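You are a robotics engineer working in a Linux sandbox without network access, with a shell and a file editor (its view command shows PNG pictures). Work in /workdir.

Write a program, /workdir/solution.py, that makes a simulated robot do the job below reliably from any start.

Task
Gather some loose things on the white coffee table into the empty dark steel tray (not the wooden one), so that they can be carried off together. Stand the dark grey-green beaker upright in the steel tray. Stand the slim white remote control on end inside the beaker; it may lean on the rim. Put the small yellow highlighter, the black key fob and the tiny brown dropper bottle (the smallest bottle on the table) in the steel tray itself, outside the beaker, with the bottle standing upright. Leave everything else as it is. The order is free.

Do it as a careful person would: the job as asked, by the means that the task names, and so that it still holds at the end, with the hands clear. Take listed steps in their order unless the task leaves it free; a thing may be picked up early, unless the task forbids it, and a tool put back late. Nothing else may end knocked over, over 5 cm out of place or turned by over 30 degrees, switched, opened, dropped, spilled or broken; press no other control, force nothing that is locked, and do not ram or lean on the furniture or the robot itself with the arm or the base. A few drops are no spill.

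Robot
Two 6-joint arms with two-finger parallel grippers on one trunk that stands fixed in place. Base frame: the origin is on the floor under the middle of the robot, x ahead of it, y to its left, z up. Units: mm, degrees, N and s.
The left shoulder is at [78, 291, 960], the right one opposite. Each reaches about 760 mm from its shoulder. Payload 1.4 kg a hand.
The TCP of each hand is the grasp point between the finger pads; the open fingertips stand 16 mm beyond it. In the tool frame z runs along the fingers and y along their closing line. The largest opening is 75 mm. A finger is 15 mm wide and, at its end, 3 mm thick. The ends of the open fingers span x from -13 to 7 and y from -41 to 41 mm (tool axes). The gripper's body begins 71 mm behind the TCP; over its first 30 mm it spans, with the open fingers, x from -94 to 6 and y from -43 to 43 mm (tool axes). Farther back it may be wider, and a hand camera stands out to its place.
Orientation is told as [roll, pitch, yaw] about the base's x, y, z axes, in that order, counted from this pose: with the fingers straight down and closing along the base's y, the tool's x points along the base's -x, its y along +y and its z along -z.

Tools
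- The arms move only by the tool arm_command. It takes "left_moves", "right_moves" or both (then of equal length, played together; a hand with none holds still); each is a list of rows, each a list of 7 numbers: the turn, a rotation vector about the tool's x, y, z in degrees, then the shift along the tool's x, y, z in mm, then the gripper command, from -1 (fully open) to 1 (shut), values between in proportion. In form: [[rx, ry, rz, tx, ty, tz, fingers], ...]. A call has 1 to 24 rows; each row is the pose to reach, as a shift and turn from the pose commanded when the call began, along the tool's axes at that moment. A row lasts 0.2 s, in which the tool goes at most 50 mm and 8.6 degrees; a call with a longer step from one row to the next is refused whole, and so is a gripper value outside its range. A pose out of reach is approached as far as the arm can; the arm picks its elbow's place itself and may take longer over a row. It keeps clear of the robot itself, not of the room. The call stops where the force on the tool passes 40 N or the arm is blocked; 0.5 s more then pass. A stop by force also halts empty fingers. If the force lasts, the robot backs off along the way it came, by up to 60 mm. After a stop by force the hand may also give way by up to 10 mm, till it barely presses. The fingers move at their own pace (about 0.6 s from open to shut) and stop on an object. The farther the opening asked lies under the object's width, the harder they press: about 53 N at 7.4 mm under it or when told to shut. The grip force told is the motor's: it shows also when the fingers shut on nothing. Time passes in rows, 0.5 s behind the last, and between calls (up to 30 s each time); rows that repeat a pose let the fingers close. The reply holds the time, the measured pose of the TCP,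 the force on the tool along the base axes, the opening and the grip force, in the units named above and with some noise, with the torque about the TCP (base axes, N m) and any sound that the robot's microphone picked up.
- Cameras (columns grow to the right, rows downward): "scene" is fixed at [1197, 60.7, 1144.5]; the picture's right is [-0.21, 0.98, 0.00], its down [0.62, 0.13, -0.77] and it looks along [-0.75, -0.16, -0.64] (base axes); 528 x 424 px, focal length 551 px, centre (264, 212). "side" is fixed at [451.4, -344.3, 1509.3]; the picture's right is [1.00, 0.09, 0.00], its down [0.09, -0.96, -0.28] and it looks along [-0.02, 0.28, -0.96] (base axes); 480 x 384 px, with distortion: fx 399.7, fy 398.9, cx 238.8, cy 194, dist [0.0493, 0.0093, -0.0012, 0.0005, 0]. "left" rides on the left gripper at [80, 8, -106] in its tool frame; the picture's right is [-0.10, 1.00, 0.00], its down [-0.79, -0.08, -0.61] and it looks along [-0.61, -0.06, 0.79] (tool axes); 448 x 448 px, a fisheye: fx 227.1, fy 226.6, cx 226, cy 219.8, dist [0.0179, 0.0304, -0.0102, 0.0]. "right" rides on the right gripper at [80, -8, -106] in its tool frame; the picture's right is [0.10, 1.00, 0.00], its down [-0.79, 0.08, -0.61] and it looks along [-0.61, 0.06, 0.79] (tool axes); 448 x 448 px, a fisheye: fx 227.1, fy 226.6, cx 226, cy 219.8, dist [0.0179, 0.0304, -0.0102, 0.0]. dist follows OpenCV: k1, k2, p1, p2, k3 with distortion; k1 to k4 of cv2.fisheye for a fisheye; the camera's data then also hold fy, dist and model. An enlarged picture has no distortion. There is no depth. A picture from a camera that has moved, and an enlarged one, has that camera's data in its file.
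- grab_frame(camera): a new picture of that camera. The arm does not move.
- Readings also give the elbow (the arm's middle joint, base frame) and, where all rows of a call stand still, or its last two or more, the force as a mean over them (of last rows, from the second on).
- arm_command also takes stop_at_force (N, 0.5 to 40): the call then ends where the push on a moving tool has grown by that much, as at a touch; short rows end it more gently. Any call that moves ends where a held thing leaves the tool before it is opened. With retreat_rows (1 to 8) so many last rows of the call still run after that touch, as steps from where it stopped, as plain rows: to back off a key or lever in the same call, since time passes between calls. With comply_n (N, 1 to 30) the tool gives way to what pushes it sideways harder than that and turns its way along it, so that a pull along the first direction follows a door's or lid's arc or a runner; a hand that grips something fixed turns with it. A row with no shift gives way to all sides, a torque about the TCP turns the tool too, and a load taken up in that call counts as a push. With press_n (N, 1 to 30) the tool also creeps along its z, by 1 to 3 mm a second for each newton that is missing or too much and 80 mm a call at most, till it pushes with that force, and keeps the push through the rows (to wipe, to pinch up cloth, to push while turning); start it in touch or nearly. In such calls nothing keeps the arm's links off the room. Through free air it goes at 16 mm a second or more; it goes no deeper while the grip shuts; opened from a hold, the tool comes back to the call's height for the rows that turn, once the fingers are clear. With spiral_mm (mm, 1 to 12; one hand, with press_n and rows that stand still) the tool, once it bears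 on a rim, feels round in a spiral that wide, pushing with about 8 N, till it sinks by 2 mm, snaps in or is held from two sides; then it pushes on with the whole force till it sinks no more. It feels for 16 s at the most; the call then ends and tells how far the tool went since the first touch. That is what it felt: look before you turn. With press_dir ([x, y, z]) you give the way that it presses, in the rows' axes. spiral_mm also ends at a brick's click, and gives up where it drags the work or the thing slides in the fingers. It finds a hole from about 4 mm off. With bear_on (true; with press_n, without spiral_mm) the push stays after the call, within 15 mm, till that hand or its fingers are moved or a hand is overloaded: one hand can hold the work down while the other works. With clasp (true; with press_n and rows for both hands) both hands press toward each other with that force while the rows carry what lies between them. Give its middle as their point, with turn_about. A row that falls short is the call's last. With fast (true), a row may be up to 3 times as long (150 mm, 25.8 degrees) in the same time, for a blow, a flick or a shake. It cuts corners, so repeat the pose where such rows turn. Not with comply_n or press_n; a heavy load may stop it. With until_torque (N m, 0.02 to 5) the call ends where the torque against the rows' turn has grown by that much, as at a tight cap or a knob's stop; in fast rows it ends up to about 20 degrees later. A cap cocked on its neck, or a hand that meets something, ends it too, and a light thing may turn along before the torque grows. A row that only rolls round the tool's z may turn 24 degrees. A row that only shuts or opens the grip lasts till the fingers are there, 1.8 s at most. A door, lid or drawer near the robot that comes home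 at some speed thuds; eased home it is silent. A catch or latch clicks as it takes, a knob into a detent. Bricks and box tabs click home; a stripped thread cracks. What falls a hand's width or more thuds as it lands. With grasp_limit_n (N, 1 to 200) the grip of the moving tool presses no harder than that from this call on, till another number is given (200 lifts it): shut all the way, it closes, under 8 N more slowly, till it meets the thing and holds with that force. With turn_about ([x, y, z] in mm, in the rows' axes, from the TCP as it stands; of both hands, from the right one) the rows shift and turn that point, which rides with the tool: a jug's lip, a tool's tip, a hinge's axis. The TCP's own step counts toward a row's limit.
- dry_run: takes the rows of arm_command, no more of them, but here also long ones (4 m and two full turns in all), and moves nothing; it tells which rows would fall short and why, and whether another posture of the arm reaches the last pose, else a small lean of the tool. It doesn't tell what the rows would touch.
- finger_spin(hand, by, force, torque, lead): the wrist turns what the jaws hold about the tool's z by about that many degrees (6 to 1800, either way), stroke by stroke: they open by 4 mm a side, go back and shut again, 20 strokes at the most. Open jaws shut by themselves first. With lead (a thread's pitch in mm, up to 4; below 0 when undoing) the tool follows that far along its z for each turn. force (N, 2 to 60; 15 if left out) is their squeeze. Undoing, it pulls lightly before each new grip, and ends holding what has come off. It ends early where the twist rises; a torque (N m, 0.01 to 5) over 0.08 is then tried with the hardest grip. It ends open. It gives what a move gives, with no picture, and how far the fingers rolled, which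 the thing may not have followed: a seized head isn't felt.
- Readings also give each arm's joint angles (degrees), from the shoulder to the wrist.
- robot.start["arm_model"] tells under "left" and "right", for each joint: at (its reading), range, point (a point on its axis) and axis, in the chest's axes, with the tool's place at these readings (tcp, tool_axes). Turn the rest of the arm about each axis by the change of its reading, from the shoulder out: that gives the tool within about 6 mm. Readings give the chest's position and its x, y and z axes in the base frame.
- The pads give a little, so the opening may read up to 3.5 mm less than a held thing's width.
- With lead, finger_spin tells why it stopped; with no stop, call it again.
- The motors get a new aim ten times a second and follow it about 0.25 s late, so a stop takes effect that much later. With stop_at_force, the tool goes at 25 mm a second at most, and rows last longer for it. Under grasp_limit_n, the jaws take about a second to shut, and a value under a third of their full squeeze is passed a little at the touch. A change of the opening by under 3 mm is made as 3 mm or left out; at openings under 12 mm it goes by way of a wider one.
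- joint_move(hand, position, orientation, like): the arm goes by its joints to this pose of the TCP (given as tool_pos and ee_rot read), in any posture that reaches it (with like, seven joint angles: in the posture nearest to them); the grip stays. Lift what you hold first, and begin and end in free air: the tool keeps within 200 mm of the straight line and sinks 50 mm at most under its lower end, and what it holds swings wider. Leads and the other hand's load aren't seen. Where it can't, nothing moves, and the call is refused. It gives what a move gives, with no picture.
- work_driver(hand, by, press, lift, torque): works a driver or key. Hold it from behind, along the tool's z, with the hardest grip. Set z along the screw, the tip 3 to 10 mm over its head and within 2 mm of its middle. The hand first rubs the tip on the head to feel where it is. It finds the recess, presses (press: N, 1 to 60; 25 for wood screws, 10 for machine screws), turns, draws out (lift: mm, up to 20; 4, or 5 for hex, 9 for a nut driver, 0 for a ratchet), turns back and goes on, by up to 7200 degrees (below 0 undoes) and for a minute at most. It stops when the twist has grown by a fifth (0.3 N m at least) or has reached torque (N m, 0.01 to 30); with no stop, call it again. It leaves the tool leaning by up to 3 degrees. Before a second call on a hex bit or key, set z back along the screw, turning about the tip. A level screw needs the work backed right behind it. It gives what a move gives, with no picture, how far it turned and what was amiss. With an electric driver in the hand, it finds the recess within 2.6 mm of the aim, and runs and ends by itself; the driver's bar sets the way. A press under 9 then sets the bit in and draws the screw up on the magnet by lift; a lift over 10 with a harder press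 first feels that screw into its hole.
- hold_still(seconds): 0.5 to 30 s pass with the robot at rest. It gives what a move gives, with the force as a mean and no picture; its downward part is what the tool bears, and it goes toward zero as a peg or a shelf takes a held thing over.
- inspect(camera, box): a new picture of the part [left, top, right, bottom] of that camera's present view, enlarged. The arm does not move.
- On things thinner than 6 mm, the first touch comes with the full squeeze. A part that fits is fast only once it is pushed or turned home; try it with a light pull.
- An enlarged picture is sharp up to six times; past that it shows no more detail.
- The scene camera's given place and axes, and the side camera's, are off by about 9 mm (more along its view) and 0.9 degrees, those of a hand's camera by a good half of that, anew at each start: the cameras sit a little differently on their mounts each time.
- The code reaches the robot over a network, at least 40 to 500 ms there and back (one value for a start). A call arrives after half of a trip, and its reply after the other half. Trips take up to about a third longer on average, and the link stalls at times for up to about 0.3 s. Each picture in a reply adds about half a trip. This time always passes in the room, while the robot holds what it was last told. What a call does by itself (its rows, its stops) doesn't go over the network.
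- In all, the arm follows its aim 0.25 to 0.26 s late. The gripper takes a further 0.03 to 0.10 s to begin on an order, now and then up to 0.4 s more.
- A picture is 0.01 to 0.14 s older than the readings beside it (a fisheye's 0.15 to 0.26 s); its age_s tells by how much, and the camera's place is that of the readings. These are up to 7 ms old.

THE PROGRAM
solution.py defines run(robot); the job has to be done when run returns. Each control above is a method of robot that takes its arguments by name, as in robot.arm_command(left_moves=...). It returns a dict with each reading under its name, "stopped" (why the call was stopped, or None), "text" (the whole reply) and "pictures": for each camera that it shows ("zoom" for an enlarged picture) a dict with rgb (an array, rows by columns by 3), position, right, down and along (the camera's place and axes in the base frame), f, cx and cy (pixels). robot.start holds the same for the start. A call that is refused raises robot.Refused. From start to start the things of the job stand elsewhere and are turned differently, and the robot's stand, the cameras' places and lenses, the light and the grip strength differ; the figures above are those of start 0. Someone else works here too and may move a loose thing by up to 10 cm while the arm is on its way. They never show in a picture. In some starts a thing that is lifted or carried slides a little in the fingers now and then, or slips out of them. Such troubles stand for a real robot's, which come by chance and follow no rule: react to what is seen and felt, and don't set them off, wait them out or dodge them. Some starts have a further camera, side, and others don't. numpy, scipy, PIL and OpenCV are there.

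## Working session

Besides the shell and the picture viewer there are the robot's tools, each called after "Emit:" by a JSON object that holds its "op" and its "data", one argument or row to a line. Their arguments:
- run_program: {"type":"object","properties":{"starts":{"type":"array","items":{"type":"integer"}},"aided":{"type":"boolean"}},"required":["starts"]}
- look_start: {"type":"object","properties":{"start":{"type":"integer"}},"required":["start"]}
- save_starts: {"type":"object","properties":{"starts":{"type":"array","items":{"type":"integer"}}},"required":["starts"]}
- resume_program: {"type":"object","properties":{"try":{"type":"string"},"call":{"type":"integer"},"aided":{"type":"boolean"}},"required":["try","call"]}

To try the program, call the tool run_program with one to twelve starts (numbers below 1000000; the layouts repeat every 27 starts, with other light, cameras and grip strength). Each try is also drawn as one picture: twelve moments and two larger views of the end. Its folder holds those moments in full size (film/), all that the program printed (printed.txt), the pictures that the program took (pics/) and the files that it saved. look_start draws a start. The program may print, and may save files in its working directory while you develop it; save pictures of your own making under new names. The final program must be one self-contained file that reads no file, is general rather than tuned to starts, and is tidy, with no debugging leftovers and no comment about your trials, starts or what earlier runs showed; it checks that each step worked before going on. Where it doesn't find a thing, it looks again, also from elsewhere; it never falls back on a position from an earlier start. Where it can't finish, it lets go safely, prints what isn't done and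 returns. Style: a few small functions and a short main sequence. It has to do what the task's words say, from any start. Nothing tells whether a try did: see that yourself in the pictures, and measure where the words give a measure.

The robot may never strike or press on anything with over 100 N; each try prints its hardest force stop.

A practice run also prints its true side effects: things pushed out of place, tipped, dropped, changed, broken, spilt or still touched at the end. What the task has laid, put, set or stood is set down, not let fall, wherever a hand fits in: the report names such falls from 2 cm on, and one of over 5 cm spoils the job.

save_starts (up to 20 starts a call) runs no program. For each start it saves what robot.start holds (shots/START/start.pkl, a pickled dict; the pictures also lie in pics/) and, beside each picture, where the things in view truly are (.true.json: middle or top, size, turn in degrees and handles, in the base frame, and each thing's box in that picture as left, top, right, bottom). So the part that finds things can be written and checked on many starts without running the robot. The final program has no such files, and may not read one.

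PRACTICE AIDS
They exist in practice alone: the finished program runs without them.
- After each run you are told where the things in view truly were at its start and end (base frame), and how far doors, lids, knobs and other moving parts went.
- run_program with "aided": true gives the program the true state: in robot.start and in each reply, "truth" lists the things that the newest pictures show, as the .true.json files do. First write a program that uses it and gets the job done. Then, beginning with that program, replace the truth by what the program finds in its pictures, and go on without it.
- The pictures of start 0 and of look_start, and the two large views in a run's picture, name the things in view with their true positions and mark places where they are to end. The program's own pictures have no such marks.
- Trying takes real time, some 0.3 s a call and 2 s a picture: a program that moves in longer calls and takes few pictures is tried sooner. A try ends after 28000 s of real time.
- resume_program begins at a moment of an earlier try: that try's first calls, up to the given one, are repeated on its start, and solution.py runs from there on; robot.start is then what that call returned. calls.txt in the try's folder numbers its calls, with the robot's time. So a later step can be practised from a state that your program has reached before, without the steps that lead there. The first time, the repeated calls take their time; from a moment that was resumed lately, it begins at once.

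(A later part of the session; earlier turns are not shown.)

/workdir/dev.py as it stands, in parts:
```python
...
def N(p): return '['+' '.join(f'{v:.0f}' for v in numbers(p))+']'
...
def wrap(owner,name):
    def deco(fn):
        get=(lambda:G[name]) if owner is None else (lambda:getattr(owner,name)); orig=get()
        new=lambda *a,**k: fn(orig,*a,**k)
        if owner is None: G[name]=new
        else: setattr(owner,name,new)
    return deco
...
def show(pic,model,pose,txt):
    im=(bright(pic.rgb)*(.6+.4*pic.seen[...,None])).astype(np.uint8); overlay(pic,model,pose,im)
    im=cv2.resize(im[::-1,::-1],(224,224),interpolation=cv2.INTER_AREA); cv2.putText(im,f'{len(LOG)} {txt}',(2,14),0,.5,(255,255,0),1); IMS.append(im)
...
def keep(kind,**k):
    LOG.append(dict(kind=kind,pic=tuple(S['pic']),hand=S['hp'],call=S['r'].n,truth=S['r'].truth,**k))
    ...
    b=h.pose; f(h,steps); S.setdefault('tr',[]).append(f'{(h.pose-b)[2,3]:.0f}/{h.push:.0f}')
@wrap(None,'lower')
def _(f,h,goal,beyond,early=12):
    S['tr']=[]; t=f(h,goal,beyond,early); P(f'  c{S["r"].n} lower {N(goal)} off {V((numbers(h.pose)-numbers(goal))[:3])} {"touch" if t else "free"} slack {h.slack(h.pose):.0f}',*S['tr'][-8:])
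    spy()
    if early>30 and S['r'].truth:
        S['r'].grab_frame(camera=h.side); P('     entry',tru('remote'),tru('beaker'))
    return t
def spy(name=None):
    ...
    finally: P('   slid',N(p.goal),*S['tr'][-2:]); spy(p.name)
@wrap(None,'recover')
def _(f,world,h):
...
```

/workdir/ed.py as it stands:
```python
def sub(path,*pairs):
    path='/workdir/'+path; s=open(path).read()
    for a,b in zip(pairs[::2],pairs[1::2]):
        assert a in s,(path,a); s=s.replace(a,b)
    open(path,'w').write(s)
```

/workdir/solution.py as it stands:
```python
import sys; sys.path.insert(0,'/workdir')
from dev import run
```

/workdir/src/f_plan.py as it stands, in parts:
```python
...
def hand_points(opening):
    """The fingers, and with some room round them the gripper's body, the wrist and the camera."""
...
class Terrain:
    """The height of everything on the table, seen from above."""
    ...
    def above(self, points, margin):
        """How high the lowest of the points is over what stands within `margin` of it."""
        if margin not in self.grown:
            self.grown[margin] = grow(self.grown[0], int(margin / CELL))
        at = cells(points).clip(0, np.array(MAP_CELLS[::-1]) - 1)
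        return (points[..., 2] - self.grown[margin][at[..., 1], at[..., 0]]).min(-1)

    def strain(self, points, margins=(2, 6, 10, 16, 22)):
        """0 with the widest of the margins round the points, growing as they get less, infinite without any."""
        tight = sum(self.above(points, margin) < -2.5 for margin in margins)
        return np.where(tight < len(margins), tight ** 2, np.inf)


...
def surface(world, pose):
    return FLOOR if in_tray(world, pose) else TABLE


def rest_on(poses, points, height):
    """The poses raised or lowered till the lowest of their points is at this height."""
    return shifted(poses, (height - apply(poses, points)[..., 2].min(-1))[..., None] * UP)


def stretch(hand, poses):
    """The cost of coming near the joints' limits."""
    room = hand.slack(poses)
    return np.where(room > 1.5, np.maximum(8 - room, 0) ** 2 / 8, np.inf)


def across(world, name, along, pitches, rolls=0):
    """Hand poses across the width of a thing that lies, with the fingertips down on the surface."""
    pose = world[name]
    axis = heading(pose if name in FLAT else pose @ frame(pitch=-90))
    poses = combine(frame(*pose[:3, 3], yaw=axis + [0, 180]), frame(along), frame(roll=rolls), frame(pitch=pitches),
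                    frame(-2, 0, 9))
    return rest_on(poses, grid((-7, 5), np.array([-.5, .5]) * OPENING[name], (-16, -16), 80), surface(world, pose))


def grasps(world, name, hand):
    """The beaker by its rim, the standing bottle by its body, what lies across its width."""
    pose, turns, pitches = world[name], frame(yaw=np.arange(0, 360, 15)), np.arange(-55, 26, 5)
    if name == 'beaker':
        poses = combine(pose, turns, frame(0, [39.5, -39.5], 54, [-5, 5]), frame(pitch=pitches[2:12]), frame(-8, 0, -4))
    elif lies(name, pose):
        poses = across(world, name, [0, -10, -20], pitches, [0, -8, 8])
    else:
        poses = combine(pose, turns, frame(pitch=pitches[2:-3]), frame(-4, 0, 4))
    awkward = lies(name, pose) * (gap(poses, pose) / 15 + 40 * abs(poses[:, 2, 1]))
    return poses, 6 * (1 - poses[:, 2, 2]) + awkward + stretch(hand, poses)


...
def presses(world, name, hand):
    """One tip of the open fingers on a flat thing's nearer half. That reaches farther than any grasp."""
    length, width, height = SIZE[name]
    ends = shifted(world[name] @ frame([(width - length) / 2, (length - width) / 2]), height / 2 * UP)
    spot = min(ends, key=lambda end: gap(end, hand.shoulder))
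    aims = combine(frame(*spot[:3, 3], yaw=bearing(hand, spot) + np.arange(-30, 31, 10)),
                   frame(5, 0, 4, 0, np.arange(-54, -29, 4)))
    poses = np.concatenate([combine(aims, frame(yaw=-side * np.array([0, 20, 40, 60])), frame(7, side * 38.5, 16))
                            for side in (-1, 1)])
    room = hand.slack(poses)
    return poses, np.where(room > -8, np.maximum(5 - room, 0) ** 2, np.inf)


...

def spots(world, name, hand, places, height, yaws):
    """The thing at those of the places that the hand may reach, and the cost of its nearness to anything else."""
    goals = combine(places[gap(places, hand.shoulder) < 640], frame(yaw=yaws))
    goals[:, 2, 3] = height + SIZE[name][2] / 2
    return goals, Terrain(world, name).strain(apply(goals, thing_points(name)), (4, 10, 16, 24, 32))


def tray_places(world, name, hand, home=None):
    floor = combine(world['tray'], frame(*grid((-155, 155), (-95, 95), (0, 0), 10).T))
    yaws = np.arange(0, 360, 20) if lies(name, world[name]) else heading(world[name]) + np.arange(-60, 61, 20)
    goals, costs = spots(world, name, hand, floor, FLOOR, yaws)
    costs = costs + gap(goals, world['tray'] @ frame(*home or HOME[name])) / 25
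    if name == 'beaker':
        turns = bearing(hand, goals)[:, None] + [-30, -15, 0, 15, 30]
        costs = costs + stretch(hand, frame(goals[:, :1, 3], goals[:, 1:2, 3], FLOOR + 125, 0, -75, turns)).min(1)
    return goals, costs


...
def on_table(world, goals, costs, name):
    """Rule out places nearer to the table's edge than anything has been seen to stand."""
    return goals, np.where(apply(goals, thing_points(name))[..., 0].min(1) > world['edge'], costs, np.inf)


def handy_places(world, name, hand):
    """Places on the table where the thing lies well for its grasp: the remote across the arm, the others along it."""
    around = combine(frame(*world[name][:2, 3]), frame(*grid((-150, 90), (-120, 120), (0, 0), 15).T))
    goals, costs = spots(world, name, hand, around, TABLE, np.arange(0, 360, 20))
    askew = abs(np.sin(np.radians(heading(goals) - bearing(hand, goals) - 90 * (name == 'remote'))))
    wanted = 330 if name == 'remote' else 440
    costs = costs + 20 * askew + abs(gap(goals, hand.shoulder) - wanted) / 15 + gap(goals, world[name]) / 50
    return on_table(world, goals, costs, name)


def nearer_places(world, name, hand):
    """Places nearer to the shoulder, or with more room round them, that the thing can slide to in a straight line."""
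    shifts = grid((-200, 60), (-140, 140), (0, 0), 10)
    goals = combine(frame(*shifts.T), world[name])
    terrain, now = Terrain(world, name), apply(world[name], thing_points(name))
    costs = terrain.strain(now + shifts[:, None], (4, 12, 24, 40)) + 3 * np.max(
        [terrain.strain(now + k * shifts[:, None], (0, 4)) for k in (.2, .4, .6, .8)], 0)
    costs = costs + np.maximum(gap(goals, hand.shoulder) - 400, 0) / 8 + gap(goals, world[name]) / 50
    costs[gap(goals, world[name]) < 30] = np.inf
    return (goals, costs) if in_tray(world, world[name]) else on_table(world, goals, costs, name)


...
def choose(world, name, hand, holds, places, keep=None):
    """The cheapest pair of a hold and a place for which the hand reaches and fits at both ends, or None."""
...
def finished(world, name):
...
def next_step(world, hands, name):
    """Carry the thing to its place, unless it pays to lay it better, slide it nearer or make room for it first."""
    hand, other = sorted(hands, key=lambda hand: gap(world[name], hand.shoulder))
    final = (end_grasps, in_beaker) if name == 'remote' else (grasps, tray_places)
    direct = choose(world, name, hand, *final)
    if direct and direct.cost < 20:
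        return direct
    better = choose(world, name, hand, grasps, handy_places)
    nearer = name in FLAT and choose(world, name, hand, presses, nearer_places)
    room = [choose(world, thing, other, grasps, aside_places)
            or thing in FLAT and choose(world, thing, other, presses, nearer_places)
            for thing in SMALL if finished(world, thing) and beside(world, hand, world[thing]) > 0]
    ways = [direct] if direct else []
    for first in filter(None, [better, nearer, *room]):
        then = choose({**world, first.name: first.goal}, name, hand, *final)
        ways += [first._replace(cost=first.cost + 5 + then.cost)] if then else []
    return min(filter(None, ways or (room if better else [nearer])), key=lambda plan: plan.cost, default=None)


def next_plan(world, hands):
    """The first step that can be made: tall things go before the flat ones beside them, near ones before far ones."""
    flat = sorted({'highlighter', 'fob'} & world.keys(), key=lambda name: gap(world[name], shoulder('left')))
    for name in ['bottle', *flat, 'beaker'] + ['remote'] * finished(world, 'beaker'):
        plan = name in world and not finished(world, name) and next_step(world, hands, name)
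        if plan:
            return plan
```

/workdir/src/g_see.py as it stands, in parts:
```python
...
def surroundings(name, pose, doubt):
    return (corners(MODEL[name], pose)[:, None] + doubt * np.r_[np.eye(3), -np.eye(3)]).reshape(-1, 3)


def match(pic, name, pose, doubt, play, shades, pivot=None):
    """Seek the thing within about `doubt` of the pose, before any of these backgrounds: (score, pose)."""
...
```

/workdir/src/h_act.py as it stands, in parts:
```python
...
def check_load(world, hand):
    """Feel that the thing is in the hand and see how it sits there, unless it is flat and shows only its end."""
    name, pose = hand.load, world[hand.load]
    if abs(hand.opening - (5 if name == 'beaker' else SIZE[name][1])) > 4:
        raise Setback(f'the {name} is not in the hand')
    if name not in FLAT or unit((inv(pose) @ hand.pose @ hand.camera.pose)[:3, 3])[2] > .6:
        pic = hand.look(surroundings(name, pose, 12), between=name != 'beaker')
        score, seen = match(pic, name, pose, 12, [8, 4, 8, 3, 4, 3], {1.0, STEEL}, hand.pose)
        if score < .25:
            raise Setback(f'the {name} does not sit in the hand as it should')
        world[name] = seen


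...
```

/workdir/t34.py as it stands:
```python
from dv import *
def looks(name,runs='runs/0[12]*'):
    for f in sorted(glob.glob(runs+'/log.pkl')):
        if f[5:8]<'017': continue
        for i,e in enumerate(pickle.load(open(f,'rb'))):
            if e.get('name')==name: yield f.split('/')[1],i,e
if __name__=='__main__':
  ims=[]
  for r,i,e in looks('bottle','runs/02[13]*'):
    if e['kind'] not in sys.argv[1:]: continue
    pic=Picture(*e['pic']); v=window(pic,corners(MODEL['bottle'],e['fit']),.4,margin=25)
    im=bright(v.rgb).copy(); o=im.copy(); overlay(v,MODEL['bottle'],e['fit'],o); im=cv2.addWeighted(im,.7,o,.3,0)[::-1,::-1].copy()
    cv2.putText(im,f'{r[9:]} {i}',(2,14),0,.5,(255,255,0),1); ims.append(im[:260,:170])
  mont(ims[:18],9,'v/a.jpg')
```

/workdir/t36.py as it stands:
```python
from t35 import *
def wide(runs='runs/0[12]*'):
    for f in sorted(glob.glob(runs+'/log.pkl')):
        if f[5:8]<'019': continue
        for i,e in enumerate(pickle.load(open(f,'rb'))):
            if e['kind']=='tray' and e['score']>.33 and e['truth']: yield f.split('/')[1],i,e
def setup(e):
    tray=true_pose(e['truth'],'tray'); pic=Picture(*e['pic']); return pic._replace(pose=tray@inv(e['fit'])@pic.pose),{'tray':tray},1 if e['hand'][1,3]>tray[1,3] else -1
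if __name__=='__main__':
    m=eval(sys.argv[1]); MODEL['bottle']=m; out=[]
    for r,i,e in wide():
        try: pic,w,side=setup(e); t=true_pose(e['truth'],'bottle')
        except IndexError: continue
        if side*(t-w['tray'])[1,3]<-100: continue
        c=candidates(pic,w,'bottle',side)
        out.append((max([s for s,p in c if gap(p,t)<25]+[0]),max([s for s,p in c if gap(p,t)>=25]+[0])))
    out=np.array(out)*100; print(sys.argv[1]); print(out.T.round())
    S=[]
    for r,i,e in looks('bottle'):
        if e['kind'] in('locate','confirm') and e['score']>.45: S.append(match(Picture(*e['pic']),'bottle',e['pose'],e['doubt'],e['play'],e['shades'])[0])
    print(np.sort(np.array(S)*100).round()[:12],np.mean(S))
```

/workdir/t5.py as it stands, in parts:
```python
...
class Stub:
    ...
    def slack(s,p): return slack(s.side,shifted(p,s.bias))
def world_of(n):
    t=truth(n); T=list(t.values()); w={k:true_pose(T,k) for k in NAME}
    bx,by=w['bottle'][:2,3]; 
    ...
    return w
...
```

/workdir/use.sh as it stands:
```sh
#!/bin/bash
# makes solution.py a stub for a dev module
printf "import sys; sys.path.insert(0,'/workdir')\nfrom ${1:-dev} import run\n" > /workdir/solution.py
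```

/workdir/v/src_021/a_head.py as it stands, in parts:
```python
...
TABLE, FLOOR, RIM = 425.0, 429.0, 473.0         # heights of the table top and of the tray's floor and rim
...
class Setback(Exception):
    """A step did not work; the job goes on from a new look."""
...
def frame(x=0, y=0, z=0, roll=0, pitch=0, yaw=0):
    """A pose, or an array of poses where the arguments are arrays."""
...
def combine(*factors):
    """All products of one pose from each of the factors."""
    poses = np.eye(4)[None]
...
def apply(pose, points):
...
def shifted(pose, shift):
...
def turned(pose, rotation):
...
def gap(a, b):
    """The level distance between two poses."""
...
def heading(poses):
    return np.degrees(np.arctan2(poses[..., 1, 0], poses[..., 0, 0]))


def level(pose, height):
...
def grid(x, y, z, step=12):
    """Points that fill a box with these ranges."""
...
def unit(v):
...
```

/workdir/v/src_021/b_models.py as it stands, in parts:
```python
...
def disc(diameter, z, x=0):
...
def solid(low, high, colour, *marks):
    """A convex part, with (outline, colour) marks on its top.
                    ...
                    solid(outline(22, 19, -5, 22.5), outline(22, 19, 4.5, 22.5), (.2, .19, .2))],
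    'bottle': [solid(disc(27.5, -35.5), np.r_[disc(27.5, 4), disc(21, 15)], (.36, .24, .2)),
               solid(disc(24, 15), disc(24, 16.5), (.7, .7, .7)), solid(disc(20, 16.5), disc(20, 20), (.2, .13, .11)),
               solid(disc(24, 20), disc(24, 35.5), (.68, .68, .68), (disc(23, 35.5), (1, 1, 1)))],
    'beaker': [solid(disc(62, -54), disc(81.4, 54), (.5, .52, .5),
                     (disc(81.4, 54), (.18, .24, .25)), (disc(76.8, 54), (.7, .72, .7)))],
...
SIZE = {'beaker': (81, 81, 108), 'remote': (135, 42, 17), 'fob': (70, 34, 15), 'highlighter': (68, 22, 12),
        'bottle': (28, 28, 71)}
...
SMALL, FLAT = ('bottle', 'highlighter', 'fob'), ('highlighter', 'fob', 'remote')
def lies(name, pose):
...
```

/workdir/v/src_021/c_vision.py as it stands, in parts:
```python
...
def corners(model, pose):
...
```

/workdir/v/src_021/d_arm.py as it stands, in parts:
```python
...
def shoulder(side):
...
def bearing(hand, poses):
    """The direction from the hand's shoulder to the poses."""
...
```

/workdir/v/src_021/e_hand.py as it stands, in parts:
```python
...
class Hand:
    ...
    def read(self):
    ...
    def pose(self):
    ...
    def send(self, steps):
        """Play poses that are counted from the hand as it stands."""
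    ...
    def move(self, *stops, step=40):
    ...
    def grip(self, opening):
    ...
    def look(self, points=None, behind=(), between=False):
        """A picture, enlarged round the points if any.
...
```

```bash
cd /workdir && (OMP_NUM_THREADS=1 python3 t36.py "model(top=1.1,ring=.65,body=(.32,.22,.2))" | tail -n +2 | cut -c1-150 > v/o1.txt & OMP_NUM_THREADS=1 python3 t35.py "model(top=1.1,ring=.65,body=(.32,.22,.2)),[8,3,8,1,1.5,0],[10,10,10,1,1,0],True" "model(top=.9,ring=.6,body=(.32,.22,.2)),[8,3,8,1,1.5,0],[10,10,10,1,1,0]" | cut -c1-200 > v/o2.txt; wait); cat v/o1.txt v/o2.txt
```

```text
[[61. 74. 62. 58. 71. 59. 66. 71. 61. 56. 61. 61. 69. 58. 70. 57. 69. 58. 69. 59. 69. 58. 69. 56. 70. 59. 67. 55. 70. 58. 69. 59. 69. 55. 70. 60. 70. 
  55. 70. 58. 64. 71. 69. 70. 76.  0. 58. 56. 51. 70. 65. 62. 63. 62. 57.]
 [24. 16.  2.  0. 35. 29. 29. 29. 23. 30. 29. 32. 18. 32.  7. 31. 19. 32. 12. 31.  5. 32. 18. 32. 17. 31. 20. 32. 18. 31.  7. 30. 19. 32. 17. 30.  6. 
  38. 27. 39. 16. 25. 40. 27.  9. 30. 35. 32. 24. 27. 30. 22. 32. 26. 23.]]
[52. 53. 54. 54. 54. 54. 54. 55. 55. 55. 56. 56.] 0.6447302950340907
model(top=1.1,ring=.65,body=(.32,.22,.2)),[8,3,8,1,1.5,0],[10,10,10,1,1,0],True appr 0.58 min 0.34 dz -1.1±8.2 | hand 0.46 min 0.28 tilt err rms 2.7 max 7 29 51
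[-11.   5.  17.   5. -23.   9.  -5.   6.   9.  -5.  -1.   2.  -7.  -0.  -1.  -3.   0.  -4.   3.   1.  -9.  -3.  -7. -22.   1.   5.  -2.   5.   2.]
[4. 1. 3. 1. 3. 3. 1. 2. 1. 2. 1. 3. 3. 4. 1. 4. 5. 2. 1. 4. 3. 3. 1. 6. 1. 4. 0. 3. 0. 0. 3. 3. 1. 3. 2. 5. 0. 1. 1. 3. 1. 3. 3. 2. 1. 5. 2. 2. 2. 9. 8.]
[ 2.  5.  4.  4.  4.  4.  0.  2.  2.  0.  0.  2.  0.  2.  4.  2.  2.  4.  2.  2.  0.  2.  2.  2.  4.  4.  2.  2.  4.  2.  2.  4.  2.  2.  9.  2.  4.  2.  2.  0.  2.  2.  5.  4.  2.  0.  5.  2.  7.
  2. 11.]
model(top=.9,ring=.6,body=(.32,.22,.2)),[8,3,8,1,1.5,0],[10,10,10,1,1,0] appr 0.61 min 0.41 dz -0.2±7.4 | hand 0.48 min 0.26 tilt err rms 2.6 max 8 29 51
```

```bash
cd /workdir && python3 - <<'E'
from ed import sub
sub('src/b_models.py','''(.36, .24, .2)),''','''(.32, .22, .2)),''','''               solid(disc(24, 20), disc(24, 35.5), (.68, .68, .68), (disc(23, 35.5), (1, 1, 1)))],''','''               solid(disc(24, 20), disc(24, 35.5), (.68, .68, .68),
                     (disc(24, 35.5), (.6, .6, .6)), (disc(22.6, 35.5), (.9, .9, .9)))],''')
sub('src/h_act.py','''        score, seen = match(pic, name, pose, 12, [8, 4, 8, 3, 4, 3], {1.0, STEEL}, hand.pose)
        if score < .25:''','''        play = [8, 3, 8, 1, 1.5, 0] if name == 'bottle' else [8, 4, 8, 3, 4, 3]
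        score, seen = match(pic, name, pose, 12, play, {1.0, STEEL}, hand.pose)
        if score < .22:''')
sub('src/f_plan.py','np.arange(-55, 26, 5)','np.arange(-55, 36, 5)','''    elif lies(name, pose):
        poses = across(world, name, [0, -10, -20], pitches, [0, -8, 8])
    else:
        poses = combine(pose, turns, frame(pitch=pitches[2:-3]), frame(-4, 0, 4))''','''    elif name in FLAT:
        poses = across(world, name, [0, -10, -20], pitches[:-2], [0, -8, 8])
    elif lies(name, pose):
        poses = across(world, name, [6, -10], pitches, [0, -15, 15])
    else:
        poses = combine(pose, turns, frame(pitch=pitches[2:-5]), frame(-4, 0, 4))''',
'''def spots(world, name, hand, places, height, yaws):
    """The thing at those of the places that the hand may reach, and the cost of its nearness to anything else."""
    goals = combine(places[gap(places, hand.shoulder) < 640], frame(yaw=yaws))
    goals[:, 2, 3] = height + SIZE[name][2] / 2
''','''def spots(world, name, hand, places, height, turns):
    """The thing at those of the places that the hand may reach, and the cost of its nearness to anything else."""
    goals = rest_on(combine(places[gap(places, hand.shoulder) < 640], turns), grid(*np.outer(SIZE[name], [-.5, .5]), 200), height)
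''','floor, FLOOR, yaws)','floor, FLOOR, frame(yaw=yaws))',
'''    goals, costs = spots(world, name, hand, around, TABLE, np.arange(0, 360, 20))
    askew = abs(np.sin(np.radians(heading(goals) - bearing(hand, goals) - 90 * (name == 'remote'))))
    wanted = 330 if name == 'remote' else 440
    costs = costs + 20 * askew + abs(gap(goals, hand.shoulder) - wanted) / 15 + gap(goals, world[name]) / 50
    return on_table(world, goals, costs, name)
''','''    toppled = name not in FLAT and lies(name, world[name])
    turns = frame(yaw=np.arange(0, 360, 20))
    if toppled:
        turns = np.r_[turns, turns @ level(world[name], 0).T[:0].sum() ]
    goals, costs = spots(world, name, hand, around, TABLE, turns)
''')
s=open('src/f_plan.py').read()
a=s.index('def handy_places('); b=s.index('def nearer_places(')
s=s[:a]+'''def table_places(world, name, hand, turns, reach):
    """Places on the table near the thing, best about so far from the shoulder."""
    around = combine(frame(*world[name][:2, 3]), frame(*grid((-180, 90), (-150, 150), (0, 0), 15).T))
    goals, costs = spots(world, name, hand, around, TABLE, turns)
    costs = costs + abs(gap(goals, hand.shoulder) - reach) / 15 + gap(goals, world[name]) / 50
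    return on_table(world, goals, costs, name)


def handy_places(world, name, hand):
    """Where the thing stands, or lies along the arm, ready for its grasp."""
    goals, costs = table_places(world, name, hand, TURNS, 440)
    return goals, costs + 20 * (name in FLAT) * abs(np.sin(np.radians(heading(goals) - bearing(hand, goals))))


def crosswise_places(world, name, hand):
    """Where the thing lies across the arm, ready to be taken by its end and turned upright."""
    goals, costs = table_places(world, name, hand, TURNS @ turned(frame(), world[name][:3, :3]), 330)
    axis = goals[:, :3, 0 if name in FLAT else 2]
    return goals, costs + 20 * abs((axis * unit((goals - hand.shoulder)[:, :3, 3] * [1, 1, 0])).sum(1))


'''+s[b:]
open('src/f_plan.py','w').write(s)
E
grep -n "TURNS\|handy_places" src/*.py
```

```text
src/f_plan.py:190:def handy_places(world, name, hand):
src/f_plan.py:192:    goals, costs = table_places(world, name, hand, TURNS, 440)
src/f_plan.py:198:    goals, costs = table_places(world, name, hand, TURNS @ turned(frame(), world[name][:3, :3]), 330)
src/f_plan.py:273:    better = choose(world, name, hand, grasps, handy_places)
src/h_act.py:184:        plan = choose(world, name, hand, as_held, handy_places)
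```

```bash
cd /workdir && python3 - <<'E'
from ed import sub
s=open('src/f_plan.py').read()
a=s.index('def table_places('); b=s.index('def nearer_places(')
s=s[:a]+'''def handy_places(world, name, hand):
    """Places on the table for a good grasp: what has to be turned upright lies across the arm, the rest along it."""
    around = combine(frame(*world[name][:2, 3]), frame(*grid((-180, 90), (-150, 150), (0, 0), 15).T))
    toppled = name not in FLAT and lies(name, world[name])
    goals, costs = spots(world, name, hand, around, TABLE, np.arange(0, 360, 20), [0, 90] if toppled else 0)
    on_side = goals[:, 2, 2] < .5
    crosswise = on_side | (name == 'remote')
    off_line = abs(np.sin(np.radians(heading(goals) - bearing(hand, goals) - 90 * crosswise)))
    costs = costs + 20 * (off_line * (on_side | (name in FLAT)) + on_side) + gap(goals, world[name]) / 50
    return on_table(world, goals, costs + abs(gap(goals, hand.shoulder) - 440 + 110 * crosswise) / 15, name)


'''+s[b:]
open('src/f_plan.py','w').write(s)
sub('src/f_plan.py','places, height, turns):','places, height, yaws, pitches=0):',
'''    goals = rest_on(combine(places[gap(places, hand.shoulder) < 640], turns), grid(*np.outer(SIZE[name], [-.5, .5]), 200), height)
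''','''    goals = combine(places[gap(places, hand.shoulder) < 640], frame(yaw=yaws), frame(pitch=pitches))
    goals[:, 2, 3] = height + abs(goals[:, 2, :3]) @ SIZE[name] / 2
''','floor, FLOOR, frame(yaw=yaws))','floor, FLOOR, yaws)',
'''    axis = heading(pose if name in FLAT else pose @ frame(pitch=-90))
    poses = combine(frame(*pose[:3, 3], yaw=axis + [0, 180]), frame(along), frame(roll=rolls), frame(pitch=pitches),
                    frame(-2, 0, 9))
''','''    poses = combine(level(pose, 0), frame(yaw=[0, 180]), frame(along), frame(roll=rolls), frame(pitch=pitches),
                    frame(-2, 0, 9))
''','''    return min(filter(None, ways or (room if better else [nearer])), key=lambda plan: plan.cost, default=None)
''','''    if ways:
        return min(ways, key=lambda plan: plan.cost)
    return next(filter(None, [*room, better])) if better else nearer
''')
sub('src/a_head.py','np.arctan2(poses[..., 1, 0], poses[..., 0, 0])','np.arctan2(-poses[..., 0, 1], poses[..., 1, 1])')
E
grep -n "heading" src/*.py | cut -c1-170
cat > t37.py <<'E'
from t5 import *
for a in sys.argv[1:]:
    n=int(a); w=world_of(n%27); rng=np.random.default_rng(n); hands=[Stub('left'),Stub('right')]; t0=time.time()
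    for h in hands: h.bias=rng.normal(0,7,3)
    b=w['bottle']
    if n%3==0: b=next_plan(w,hands).goal
    for _ in range(100):
        yaw=rng.uniform(0,360); p=frame(*b[:2,3],surface(w,b)+14,yaw=yaw)@frame(45,0,0,0,90)
        P=corners(MODEL['bottle'],p)
        if Terrain(w,'bottle').above(P,0)>-1 and p[0,3]>w['edge']-15: break
    w['bottle']=p; s=f'{n}: {"tray" if n%3==0 else "table"} yaw {yaw:.0f}: '
    for i in range(9):
        p=next_plan(w,hands)
        if not p or finished(w,'bottle'): break
        w[p.name]=p.goal; s+=f"{p.hand.side[0].upper()}{p.name[:3]}:{p.places.__name__[:4]}{'~' if p.goal[2,2]<.5 else ''}({p.cost:.0f}) "
    print(s,'OK' if finished(w,'bottle') else 'FAIL',round(time.time()-t0),flush=True)
E
(python3 t37.py $(seq 100 111) > v/o1.txt & python3 t37.py $(seq 112 123) > v/o2.txt; wait); cat v/o1.txt v/o2.txt
```

```text
src/a_head.py:74:def heading(poses):
src/a_head.py:79:    return frame(*pose[:2, 3], height, yaw=heading(pose))
src/f_plan.py:155:    yaws = np.arange(0, 360, 20) if lies(name, world[name]) else heading(world[name]) + np.arange(-60, 61, 20)
src/f_plan.py:189:    off_line = abs(np.sin(np.radians(heading(goals) - bearing(hand, goals) - 90 * crosswise)))
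src/g_see.py:94:    return shifted(spun(like, heading(seen @ inv(like))), (seen - like)[:3, 3] * [1, 1, 0])
src/g_see.py:148:    world['tray'] = tray if gap(tray, seen) < 120 and abs(heading(tray) - heading(seen)) < 9 else level(seen, RIM)
src/h_act.py:142:        travel(world, hand, shifted(goal, frame(yaw=heading(goal))[:3, :3] @ [-back, 70 * SIDES[hand.side], 130]))
100: table yaw 328: Lbot:hand~(57) Lbot:hand~(40) Lbot:hand~(30) Lbot:hand~(30) Lbot:hand~(30) Lbot:hand~(30) Lbot:hand~(30) Lbot:hand~(30) Lbot:hand~(30)  FAIL 39
101: table yaw 313: Lbot:hand~(90) Lbot:hand(35) Lbot:tray(6)  OK 8
102: tray yaw 321: Lhig:tray(20) Lfob:near(20) Lfob:tray(8) Rbea:tray(6) Rrem:in_b~(5)  FAIL 17
103: table yaw 104: Lbot:tray(24)  OK 3
104: table yaw 265: Lbot:hand~(29) Lbot:hand(27) Lbot:tray(7)  OK 7
105: tray yaw 318: Lhig:near(18) Lhig:tray(6) Lfob:near(23) Lfob:tray(11) Rbea:tray(8) Rrem:in_b~(6)  FAIL 25
106: table yaw 116: Lbot:tray(28)  OK 3
107: table yaw 356: Lbot:hand~(28) Lbot:hand(28) Lbot:tray(7)  OK 10
108: tray yaw 322: Lhig:near(30) Lhig:tray(17) Lfob:near(58) Lfob:tray(34) Rbea:tray(6) Rrem:in_b~(5)  FAIL 24
109: table yaw 55: Lbot:hand~(27) Lbot:hand~(26) Lbot:hand~(26) Lbot:hand~(26) Lbot:hand~(26) Lbot:hand~(26) Lbot:hand~(26) Lbot:hand~(26) Lbot:hand~(26)  FAIL 37
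110: table yaw 25: Lbot:hand~(26) Lbot:hand~(26) Lbot:hand~(26) Lbot:hand~(26) Lbot:hand~(26) Lbot:hand~(26) Lbot:hand~(26) Lbot:hand~(26) Lbot:hand~(26)  FAIL 35
111: tray yaw 287: Lhig:tray(15) Lfob:near(22) Lfob:tray(9) Rbea:tray(7) Rrem:in_b~(5)  FAIL 30
112: table yaw 298: Lbot:hand~(29) Lbot:hand~(26) Lbot:hand~(26) Lbot:hand~(26) Lbot:hand~(26) Lbot:hand~(26) Lbot:hand~(26) Lbot:hand~(26) Lbot:hand~(26)  FAIL 49
113: table yaw 61: Lbot:hand~(27) Lbot:hand~(26) Lbot:hand~(26) Lbot:hand~(26) Lbot:hand~(26) Lbot:hand~(26) Lbot:hand~(26) Lbot:hand~(26) Lbot:hand~(26)  FAIL 45
114: tray yaw 157: Lbot:hand~(73) Lbot:tray(11)  OK 7
115: table yaw 78: Lbot:hand~(28) Lbot:hand~(28) Lbot:hand~(28) Lbot:hand~(28) Lbot:hand~(28) Lbot:hand~(28) Lbot:hand~(28) Lbot:hand~(28) Lbot:hand~(28)  FAIL 26
116: table yaw 108: Lbot:hand(33) Lbot:tray(8)  OK 4
117: tray yaw 251: Rbot:tray(17)  OK 3
118: table yaw 242: Lbot:tray(15)  OK 4
119: table yaw 6: Lbot:hand~(27) Lbot:hand~(27) Lbot:hand~(27) Lbot:hand~(27) Lbot:hand~(27) Lbot:hand~(27) Lbot:hand~(27) Lbot:hand~(27) Lbot:hand~(27)  FAIL 41
120: tray yaw 196: Lbot:tray(25)  OK 5
121: table yaw 77: Lbot:hand~(34) Lbot:hand~(31) Lbot:hand~(31) Lbot:hand~(31) Lbot:hand~(31) Lbot:hand~(31) Lbot:hand~(31) Lbot:hand~(31) Lbot:hand~(31)  FAIL 36
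122: table yaw 278: Lbot:hand~(30) Lbot:hand~(28) Lbot:hand~(28) Lbot:hand~(28) Lbot:hand~(28) Lbot:hand~(28) Lbot:hand~(28) Lbot:hand~(28) Lbot:hand~(28)  FAIL 45
123: tray yaw 332: Lhig:tray(6) Lfob:near(28) Lfob:tray(15) Rbea:tray(5) Rrem:hand(17) Rrem:in_b~(5)  FAIL 13
```

```bash
cd /workdir && python3 - <<'E'
from ed import sub
s=open('src/f_plan.py').read()
a=s.index('def handy_places('); b=s.index('def nearer_places(')
s=s[:a]+'''def table_places(world, name, hand, pitch=0):
    around = combine(frame(*world[name][:2, 3]), frame(*grid((-180, 90), (-135, 135), (0, 0), 15).T))
    goals, costs = spots(world, name, hand, around, TABLE, np.arange(0, 360, 20), pitch)
    return on_table(world, goals, costs + gap(goals, world[name]) / 50, name)


def handy_places(world, name, hand):
    """Places on the table where the thing is well taken: the remote across the arm, other flat things along it."""
    goals, costs = table_places(world, name, hand)
    off_line = abs(np.sin(np.radians(heading(goals) - bearing(hand, goals) - 90 * (name == 'remote'))))
    wanted = 330 if name == 'remote' else 440
    return goals, costs + 20 * off_line * (name in FLAT) + abs(gap(goals, hand.shoulder) - wanted) / 15


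def righting_places(world, name, hand):
    """Places where a toppled thing lies so that the hand can take it at a slant and turn it upright."""
    goals, costs = table_places(world, name, hand, 90)
    poses = goals[:, None] @ frame(0, 0, 6, 0, [-60, 35], [0, 180])
    cramped = Terrain(world, name).strain(apply(poses, hand_points(OPENING[name])) + 4 * UP) - hand.slack(poses) / 4
    return goals, costs + (cramped + stretch(hand, poses)).min(1) + 10


'''+s[b:]
open('src/f_plan.py','w').write(s)
sub('src/f_plan.py','height, yaws, pitches=0):','height, yaws, pitch=0):','frame(yaw=yaws), frame(pitch=pitches))','frame(pitch=pitch, yaw=yaws))',
'''    better = choose(world, name, hand, grasps, handy_places)
    nearer = name in FLAT and choose''','''    better = choose(world, name, hand, grasps, handy_places)
    if not better and name not in FLAT and lies(name, world[name]):
        better = choose(world, name, hand, grasps, righting_places)
    nearer = lies(name, world[name]) and choose''',
'''    length, width, height = SIZE[name]
    ends = shifted(world[name] @ frame([(width - length) / 2, (length - width) / 2]), height / 2 * UP)
''','''    height, width, length = sorted(SIZE[name])
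    ends = level(world[name], world[name][2, 3] + height / 2) @ frame([(width - length) / 2, (length - width) / 2])
''',"on a flat thing's nearer half","on a lying thing's nearer half")
E
sed -i "s/for i in range(9):/for i in range(5):/" t37.py
(python3 t37.py $(seq 100 111) > v/o1.txt & python3 t37.py $(seq 112 123) > v/o2.txt; wait); cat v/o1.txt v/o2.txt
```

```text
100: table yaw 328: Lbot:righ~(82) Lbot:tray(8)  OK 6
101: table yaw 313: Lbot:righ~(90) Lbot:tray(14)  OK 6
102: tray yaw 321: Lbot:near~(15) Lbot:righ~(78) Lbot:tray(19)  OK 16
103: table yaw 104: Lbot:tray(24)  OK 4
104: table yaw 265: Lbot:righ~(33) Lbot:tray(13)  OK 6
105: tray yaw 318: Lbot:near~(16) Lbot:righ~(44) Lbot:tray(8)  OK 11
106: table yaw 116: Lbot:tray(28)  OK 3
107: table yaw 356: Lbot:righ~(29) Lbot:tray(11)  OK 11
108: tray yaw 322: Rbot:near~(13) Rbot:near~(13) Rbot:near~(11) Rbot:near~(13) Rbot:near~(11)  FAIL 21
109: table yaw 55: Lbot:righ~(29) Lbot:tray(10)  OK 6
110: table yaw 25: Lbot:righ~(55) Lbot:tray(17)  OK 8
111: tray yaw 287: Lbot:near~(8) Lbot:righ~(50) Lbot:tray(7)  OK 12
112: table yaw 298: Lbot:righ~(59) Lbot:tray(8)  OK 10
113: table yaw 61: Lbot:righ~(37) Lbot:tray(14)  OK 9
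114: tray yaw 157: Lbot:near~(24) Lbot:tray(14)  OK 10
115: table yaw 78: Lbot:righ~(42) Lbot:tray(15)  OK 8
116: table yaw 108: Lbot:hand(33) Lbot:tray(8)  OK 3
117: tray yaw 251: Rbot:tray(17)  OK 2
118: table yaw 242: Lbot:tray(15)  OK 4
119: table yaw 6: Lbot:righ~(63) Lbot:tray(23)  OK 15
120: tray yaw 196: Lbot:tray(25)  OK 5
121: table yaw 77: Lbot:righ~(50) Lbot:tray(13)  OK 8
122: table yaw 278: Lbot:righ~(37) Lbot:tray(11)  OK 10
123: tray yaw 332: Rbot:near~(8) Rbot:righ~(50) Rbot:tray(13)  OK 18
```

```bash
cd /workdir && cat > top.py <<'E'
# dev: tips the bottle over at its first pick-up, to practise the recovery
from dev import *
import dev
@wrap(None,'pick_up')
def _(f,world,p):
    f(world,p)
    if p.name=='bottle' and not S.get('tipped'):
        S['tipped']=1; h=p.hand; rng=np.random.default_rng(int(abs(world['tray'][0,3]*100)))
        a=rng.uniform(-100,100); R=(frame(yaw=a)@frame(pitch=38)@frame(yaw=-a))[:3,:3]
        h.move(turned(shifted(h.pose,-24*UP),R)); h.grip(OPEN); h.move(shifted(h.pose,30*UP)); h.asked=0; h.send(np.eye(4)[None]); 
        raise Setback('tipped on purpose')
@wrap(None,'next_plan')
def _(f,world,hands):
    if S.get('tipped') and finished(world,'bottle'): raise SystemError('bottle done')
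    return f(world,hands)
E
python3 - <<'E'
s=open('/workdir/dev.py').read()
s=s.replace('''@wrap(None,'recover')''','''@wrap(None,'lower')
def _(f,h,goal,beyond,early=12):
    t=f(h,goal,beyond,early); fr=sys._getframe(2)
    if fr.f_code.co_name=='slide':
        w,n=fr.f_locals['world'],fr.f_locals['name']; pic=h.look(surroundings(n,w[n],30),between=True); show(pic,MODEL[n],w[n],'touch'); P(f'  #{len(LOG)} touch',N(h.pose)); keep('touch')
    return t
@wrap(None,'recover')''')
open('/workdir/dev.py','w').write(s)
E
./use.sh top
```

```text
(no output)
```

Emit:
{"op": "run_program", "data": {
  "starts": [56,57,59,83],
  "aided": true
}}

```text
start 56: the program ran to its end; ended at 893 s after 610 calls; force stops 0; side effects: drop bottle/cap on the floor; drop bottle broken; drop bottle/cap was pushed out of place; drop bottle was dropped, not set down; picture: runs/024_start56/film.png
truly, at the start (base frame, mm): dark green beaker middle [533.0, -295.0, 479.0], turned -57.0 degrees; steel tray top [540.0, 10.0, 427.0], turned -90.0 degrees; remote control middle [382.0, -277.0, 433.0], turned -121.0 degrees; tea cup top [533.0, -295.0, 430.0], turned -57.0 degrees; small highlighter middle [470.0, 229.0, 431.0], turned 76.0 degrees; key fob middle [648.0, 282.0, 432.0], turned 61.0 degrees; dropper bottle middle [380.0, 240.0, 459.0], turned -90.0 degrees; lid middle [380.0, 240.0, 488.0], turned -90.0 degrees; tall red tea tin lid middle [467.0, 435.0, 667.0], turned -92.0 degrees; tall red tea tin middle [467.0, 435.0, 569.0], turned -92.0 degrees; steel tray middle [540.0, 10.0, 449.0], turned -90.0 degrees; round red tea caddy lid middle [636.0, 424.0, 634.0], turned -90.0 degrees; round red tea caddy middle [636.0, 424.0, 548.0], turned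 -90.0 degrees; orange tea tin lid middle [464.0, 529.0, 630.0], turned -92.0 degrees; slim red tea caddy lid middle [589.0, 512.0, 614.0], turned -90.0 degrees; orange tea tin middle [464.0, 529.0, 548.0], turned -92.0 degrees
truly, at the end (base frame, mm): dark green beaker middle [586.0, -31.0, 483.0], turned -3.0 degrees; steel tray top [540.0, 10.0, 427.0], turned -90.0 degrees; remote control middle [583.0, -27.0, 501.0], turned -52.0 degrees; tea cup top [586.0, -31.0, 434.0], turned -3.0 degrees; small highlighter middle [410.0, 15.0, 435.0], turned -100.0 degrees; key fob middle [503.0, 68.0, 436.0], turned -3.0 degrees; dropper bottle middle [6794.0, -15367.0, -59971.0], turned -162.0 degrees; tall red tea tin lid middle [467.0, 435.0, 667.0], turned -92.0 degrees; round red tea caddy lid middle [636.0, 424.0, 634.0], turned -90.0 degrees; tall red tea tin middle [467.0, 435.0, 569.0], turned -92.0 degrees; orange tea tin lid middle [464.0, 529.0, 630.0], turned -92.0 degrees; round red tea caddy middle [636.0, 424.0, 548.0], turned -90.0 degrees; slim red tea caddy lid middle [589.0, 512.0, 614.0], turned -90.0 degrees; steel tray middle [540.0, 10.0, 449.0], turned -90.0 degrees; orange tea tin middle [464.0, 529.0, 548.0], turned -92.0 degrees; slim red tea caddy middle [589.0, 512.0, 537.0], turned -90.0 degrees
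tipped on purpose
the left arm was stopped: stopped in row 24 (left hand): the arm was blocked (hand on something outside); the commanded pose is now the measured one
the bottle is not where it was
the bottle is not where it was
Not in place: bottle

start 57: the program ran to its end; ended at 303 s after 162 calls; force stops 0; side effects: none; picture: runs/024_start57/film.png
truly, at the start (base frame, mm): dark green beaker middle [548.0, -248.0, 479.0], turned 153.0 degrees; steel tray top [490.0, 10.0, 427.0], turned -90.0 degrees; remote control middle [327.0, -274.0, 433.0], turned 75.0 degrees; tea cup top [548.0, -248.0, 430.0], turned 153.0 degrees; small highlighter middle [473.0, 293.0, 431.0], turned 143.0 degrees; key fob middle [640.0, 251.0, 432.0], turned 40.0 degrees; dropper bottle middle [330.0, 240.0, 459.0], turned -90.0 degrees; lid middle [330.0, 240.0, 488.0], turned -90.0 degrees; tall red tea tin lid middle [417.0, 435.0, 667.0], turned -92.0 degrees; tall red tea tin middle [417.0, 435.0, 569.0], turned -92.0 degrees; round red tea caddy lid middle [586.0, 424.0, 634.0], turned -90.0 degrees; steel tray middle [490.0, 10.0, 449.0], turned -90.0 degrees; orange tea tin lid middle [414.0, 529.0, 630.0], turned -92.0 degrees; round red tea caddy middle [586.0, 424.0, 548.0], turned -90.0 degrees; slim red tea caddy lid middle [539.0, 512.0, 614.0], turned -90.0 degrees; orange tea tin middle [414.0, 529.0, 548.0], turned -92.0 degrees
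truly, at the end (base frame, mm): dark green beaker middle [548.0, -248.0, 479.0], turned 153.0 degrees; steel tray top [490.0, 10.0, 427.0], turned -90.0 degrees; remote control middle [327.0, -274.0, 433.0], turned 75.0 degrees; tea cup top [548.0, -248.0, 430.0], turned 153.0 degrees; small highlighter middle [473.0, 293.0, 431.0], turned 143.0 degrees; key fob middle [640.0, 251.0, 432.0], turned 40.0 degrees; dropper bottle middle [496.0, 63.0, 463.0], turned -77.0 degrees; lid middle [496.0, 63.0, 492.0], turned -77.0 degrees; steel tray middle [490.0, 10.0, 449.0], turned -90.0 degrees; round red tea caddy lid middle [586.0, 424.0, 634.0], turned -90.0 degrees; tall red tea tin lid middle [417.0, 435.0, 667.0], turned -92.0 degrees; round red tea caddy middle [586.0, 424.0, 548.0], turned -90.0 degrees; tall red tea tin middle [417.0, 435.0, 569.0], turned -92.0 degrees; slim red tea caddy lid middle [539.0, 512.0, 614.0], turned -90.0 degrees
tipped on purpose

start 59: the program ran to its end; ended at 645 s after 458 calls; force stops 0; side effects: drop bottle/cap on the floor; drop bottle broken; drop bottle/cap was pushed out of place; drop bottle was dropped, not set down; picture: runs/024_start59/film.png
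truly, at the start (base frame, mm): dark green beaker middle [582.0, -278.0, 479.0], turned 111.0 degrees; steel tray top [490.0, 10.0, 427.0], turned -90.0 degrees; remote control middle [331.0, -319.0, 433.0], turned 57.0 degrees; tea cup top [582.0, -278.0, 430.0], turned 111.0 degrees; small highlighter middle [536.0, 188.0, 431.0], turned 140.0 degrees; key fob middle [582.0, 291.0, 432.0], turned -136.0 degrees; dropper bottle middle [330.0, 240.0, 459.0], turned -90.0 degrees; lid middle [330.0, 240.0, 488.0], turned -90.0 degrees; tall red tea tin lid middle [417.0, 435.0, 667.0], turned -92.0 degrees; tall red tea tin middle [417.0, 435.0, 569.0], turned -92.0 degrees; steel tray middle [490.0, 10.0, 449.0], turned -90.0 degrees; round red tea caddy lid middle [586.0, 424.0, 634.0], turned -90.0 degrees; orange tea tin lid middle [414.0, 529.0, 630.0], turned -92.0 degrees; round red tea caddy middle [586.0, 424.0, 548.0], turned -90.0 degrees; orange tea tin middle [414.0, 529.0, 548.0], turned -92.0 degrees; slim red tea caddy lid middle [539.0, 512.0, 614.0], turned -90.0 degrees
truly, at the end (base frame, mm): dark green beaker middle [545.0, -24.0, 483.0], turned 86.0 degrees; steel tray top [489.0, 10.0, 427.0], turned -90.0 degrees; remote control middle [550.0, -26.0, 501.0], turned -22.0 degrees; tea cup top [545.0, -24.0, 434.0], turned 86.0 degrees; small highlighter middle [361.0, -9.0, 435.0], turned 84.0 degrees; key fob middle [426.0, 50.0, 436.0], turned 141.0 degrees; dropper bottle middle [6775.0, -15335.0, -59982.0], turned -68.0 degrees; tall red tea tin lid middle [417.0, 435.0, 667.0], turned -92.0 degrees; round red tea caddy lid middle [586.0, 424.0, 634.0], turned -90.0 degrees; tall red tea tin middle [417.0, 435.0, 569.0], turned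 -92.0 degrees; orange tea tin lid middle [414.0, 529.0, 630.0], turned -92.0 degrees; round red tea caddy middle [586.0, 424.0, 548.0], turned -90.0 degrees; slim red tea caddy lid middle [539.0, 512.0, 614.0], turned -90.0 degrees; steel tray middle [489.0, 10.0, 449.0], turned -90.0 degrees; orange tea tin middle [414.0, 529.0, 548.0], turned -92.0 degrees; slim red tea caddy middle [539.0, 512.0, 537.0], turned -90.0 degrees
truly, parts that move: coffee table drawer slides from 0 (shut) to 320 (open) mm: 0 at the start, 0 to 0 on the way, 0 at the end
tipped on purpose
the bottle did not come to rest as it should
Not in place: bottle

start 83: the program ran to its end; ended at 724 s after 496 calls; force stops 0; side effects: drop bottle/cap on the floor; drop bottle broken; drop bottle/cap was pushed out of place; picture: runs/024_start83/film.png
truly, at the start (base frame, mm): dark green beaker middle [533.0, -295.0, 479.0], turned -57.0 degrees; steel tray top [540.0, 10.0, 427.0], turned -90.0 degrees; remote control middle [382.0, -277.0, 433.0], turned -121.0 degrees; tea cup top [533.0, -295.0, 430.0], turned -57.0 degrees; small highlighter middle [470.0, 229.0, 431.0], turned 76.0 degrees; key fob middle [648.0, 282.0, 432.0], turned 61.0 degrees; dropper bottle middle [380.0, 240.0, 459.0], turned -90.0 degrees; lid middle [380.0, 240.0, 488.0], turned -90.0 degrees; tall red tea tin lid middle [467.0, 435.0, 667.0], turned -92.0 degrees; steel tray middle [540.0, 10.0, 449.0], turned -90.0 degrees; tall red tea tin middle [467.0, 435.0, 569.0], turned -92.0 degrees; round red tea caddy lid middle [636.0, 424.0, 634.0], turned -90.0 degrees; orange tea tin lid middle [464.0, 529.0, 630.0], turned -92.0 degrees; round red tea caddy middle [636.0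, 424.0, 548.0], turned -90.0 degrees; orange tea tin middle [464.0, 529.0, 548.0], turned -92.0 degrees; slim red tea caddy lid middle [589.0, 511.0, 614.0], turned -90.0 degrees
truly, at the end (base frame, mm): dark green beaker middle [582.0, -28.0, 483.0], turned 0.0 degrees; steel tray top [540.0, 10.0, 427.0], turned -90.0 degrees; remote control middle [581.0, -24.0, 501.0], turned -83.0 degrees; tea cup top [582.0, -28.0, 434.0], turned 0.0 degrees; small highlighter middle [407.0, 12.0, 435.0], turned 81.0 degrees; key fob middle [495.0, 60.0, 436.0], turned -20.0 degrees; dropper bottle middle [6775.0, -15331.0, -59985.0], turned -166.0 degrees; tall red tea tin lid middle [467.0, 435.0, 667.0], turned -92.0 degrees; round red tea caddy lid middle [636.0, 424.0, 634.0], turned -90.0 degrees; tall red tea tin middle [467.0, 435.0, 569.0], turned -92.0 degrees; orange tea tin lid middle [464.0, 529.0, 630.0], turned -92.0 degrees; round red tea caddy middle [636.0, 424.0, 548.0], turned -90.0 degrees; slim red tea caddy lid middle [589.0, 511.0, 614.0], turned -90.0 degrees; steel tray middle [540.0, 10.0, 449.0], turned -90.0 degrees; orange tea tin middle [464.0, 529.0, 548.0], turned -92.0 degrees; slim red tea caddy middle [589.0, 511.0, 537.0], turned -90.0 degrees
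tipped on purpose
the bottle did not come to rest as it should
Not in place: bottle
```

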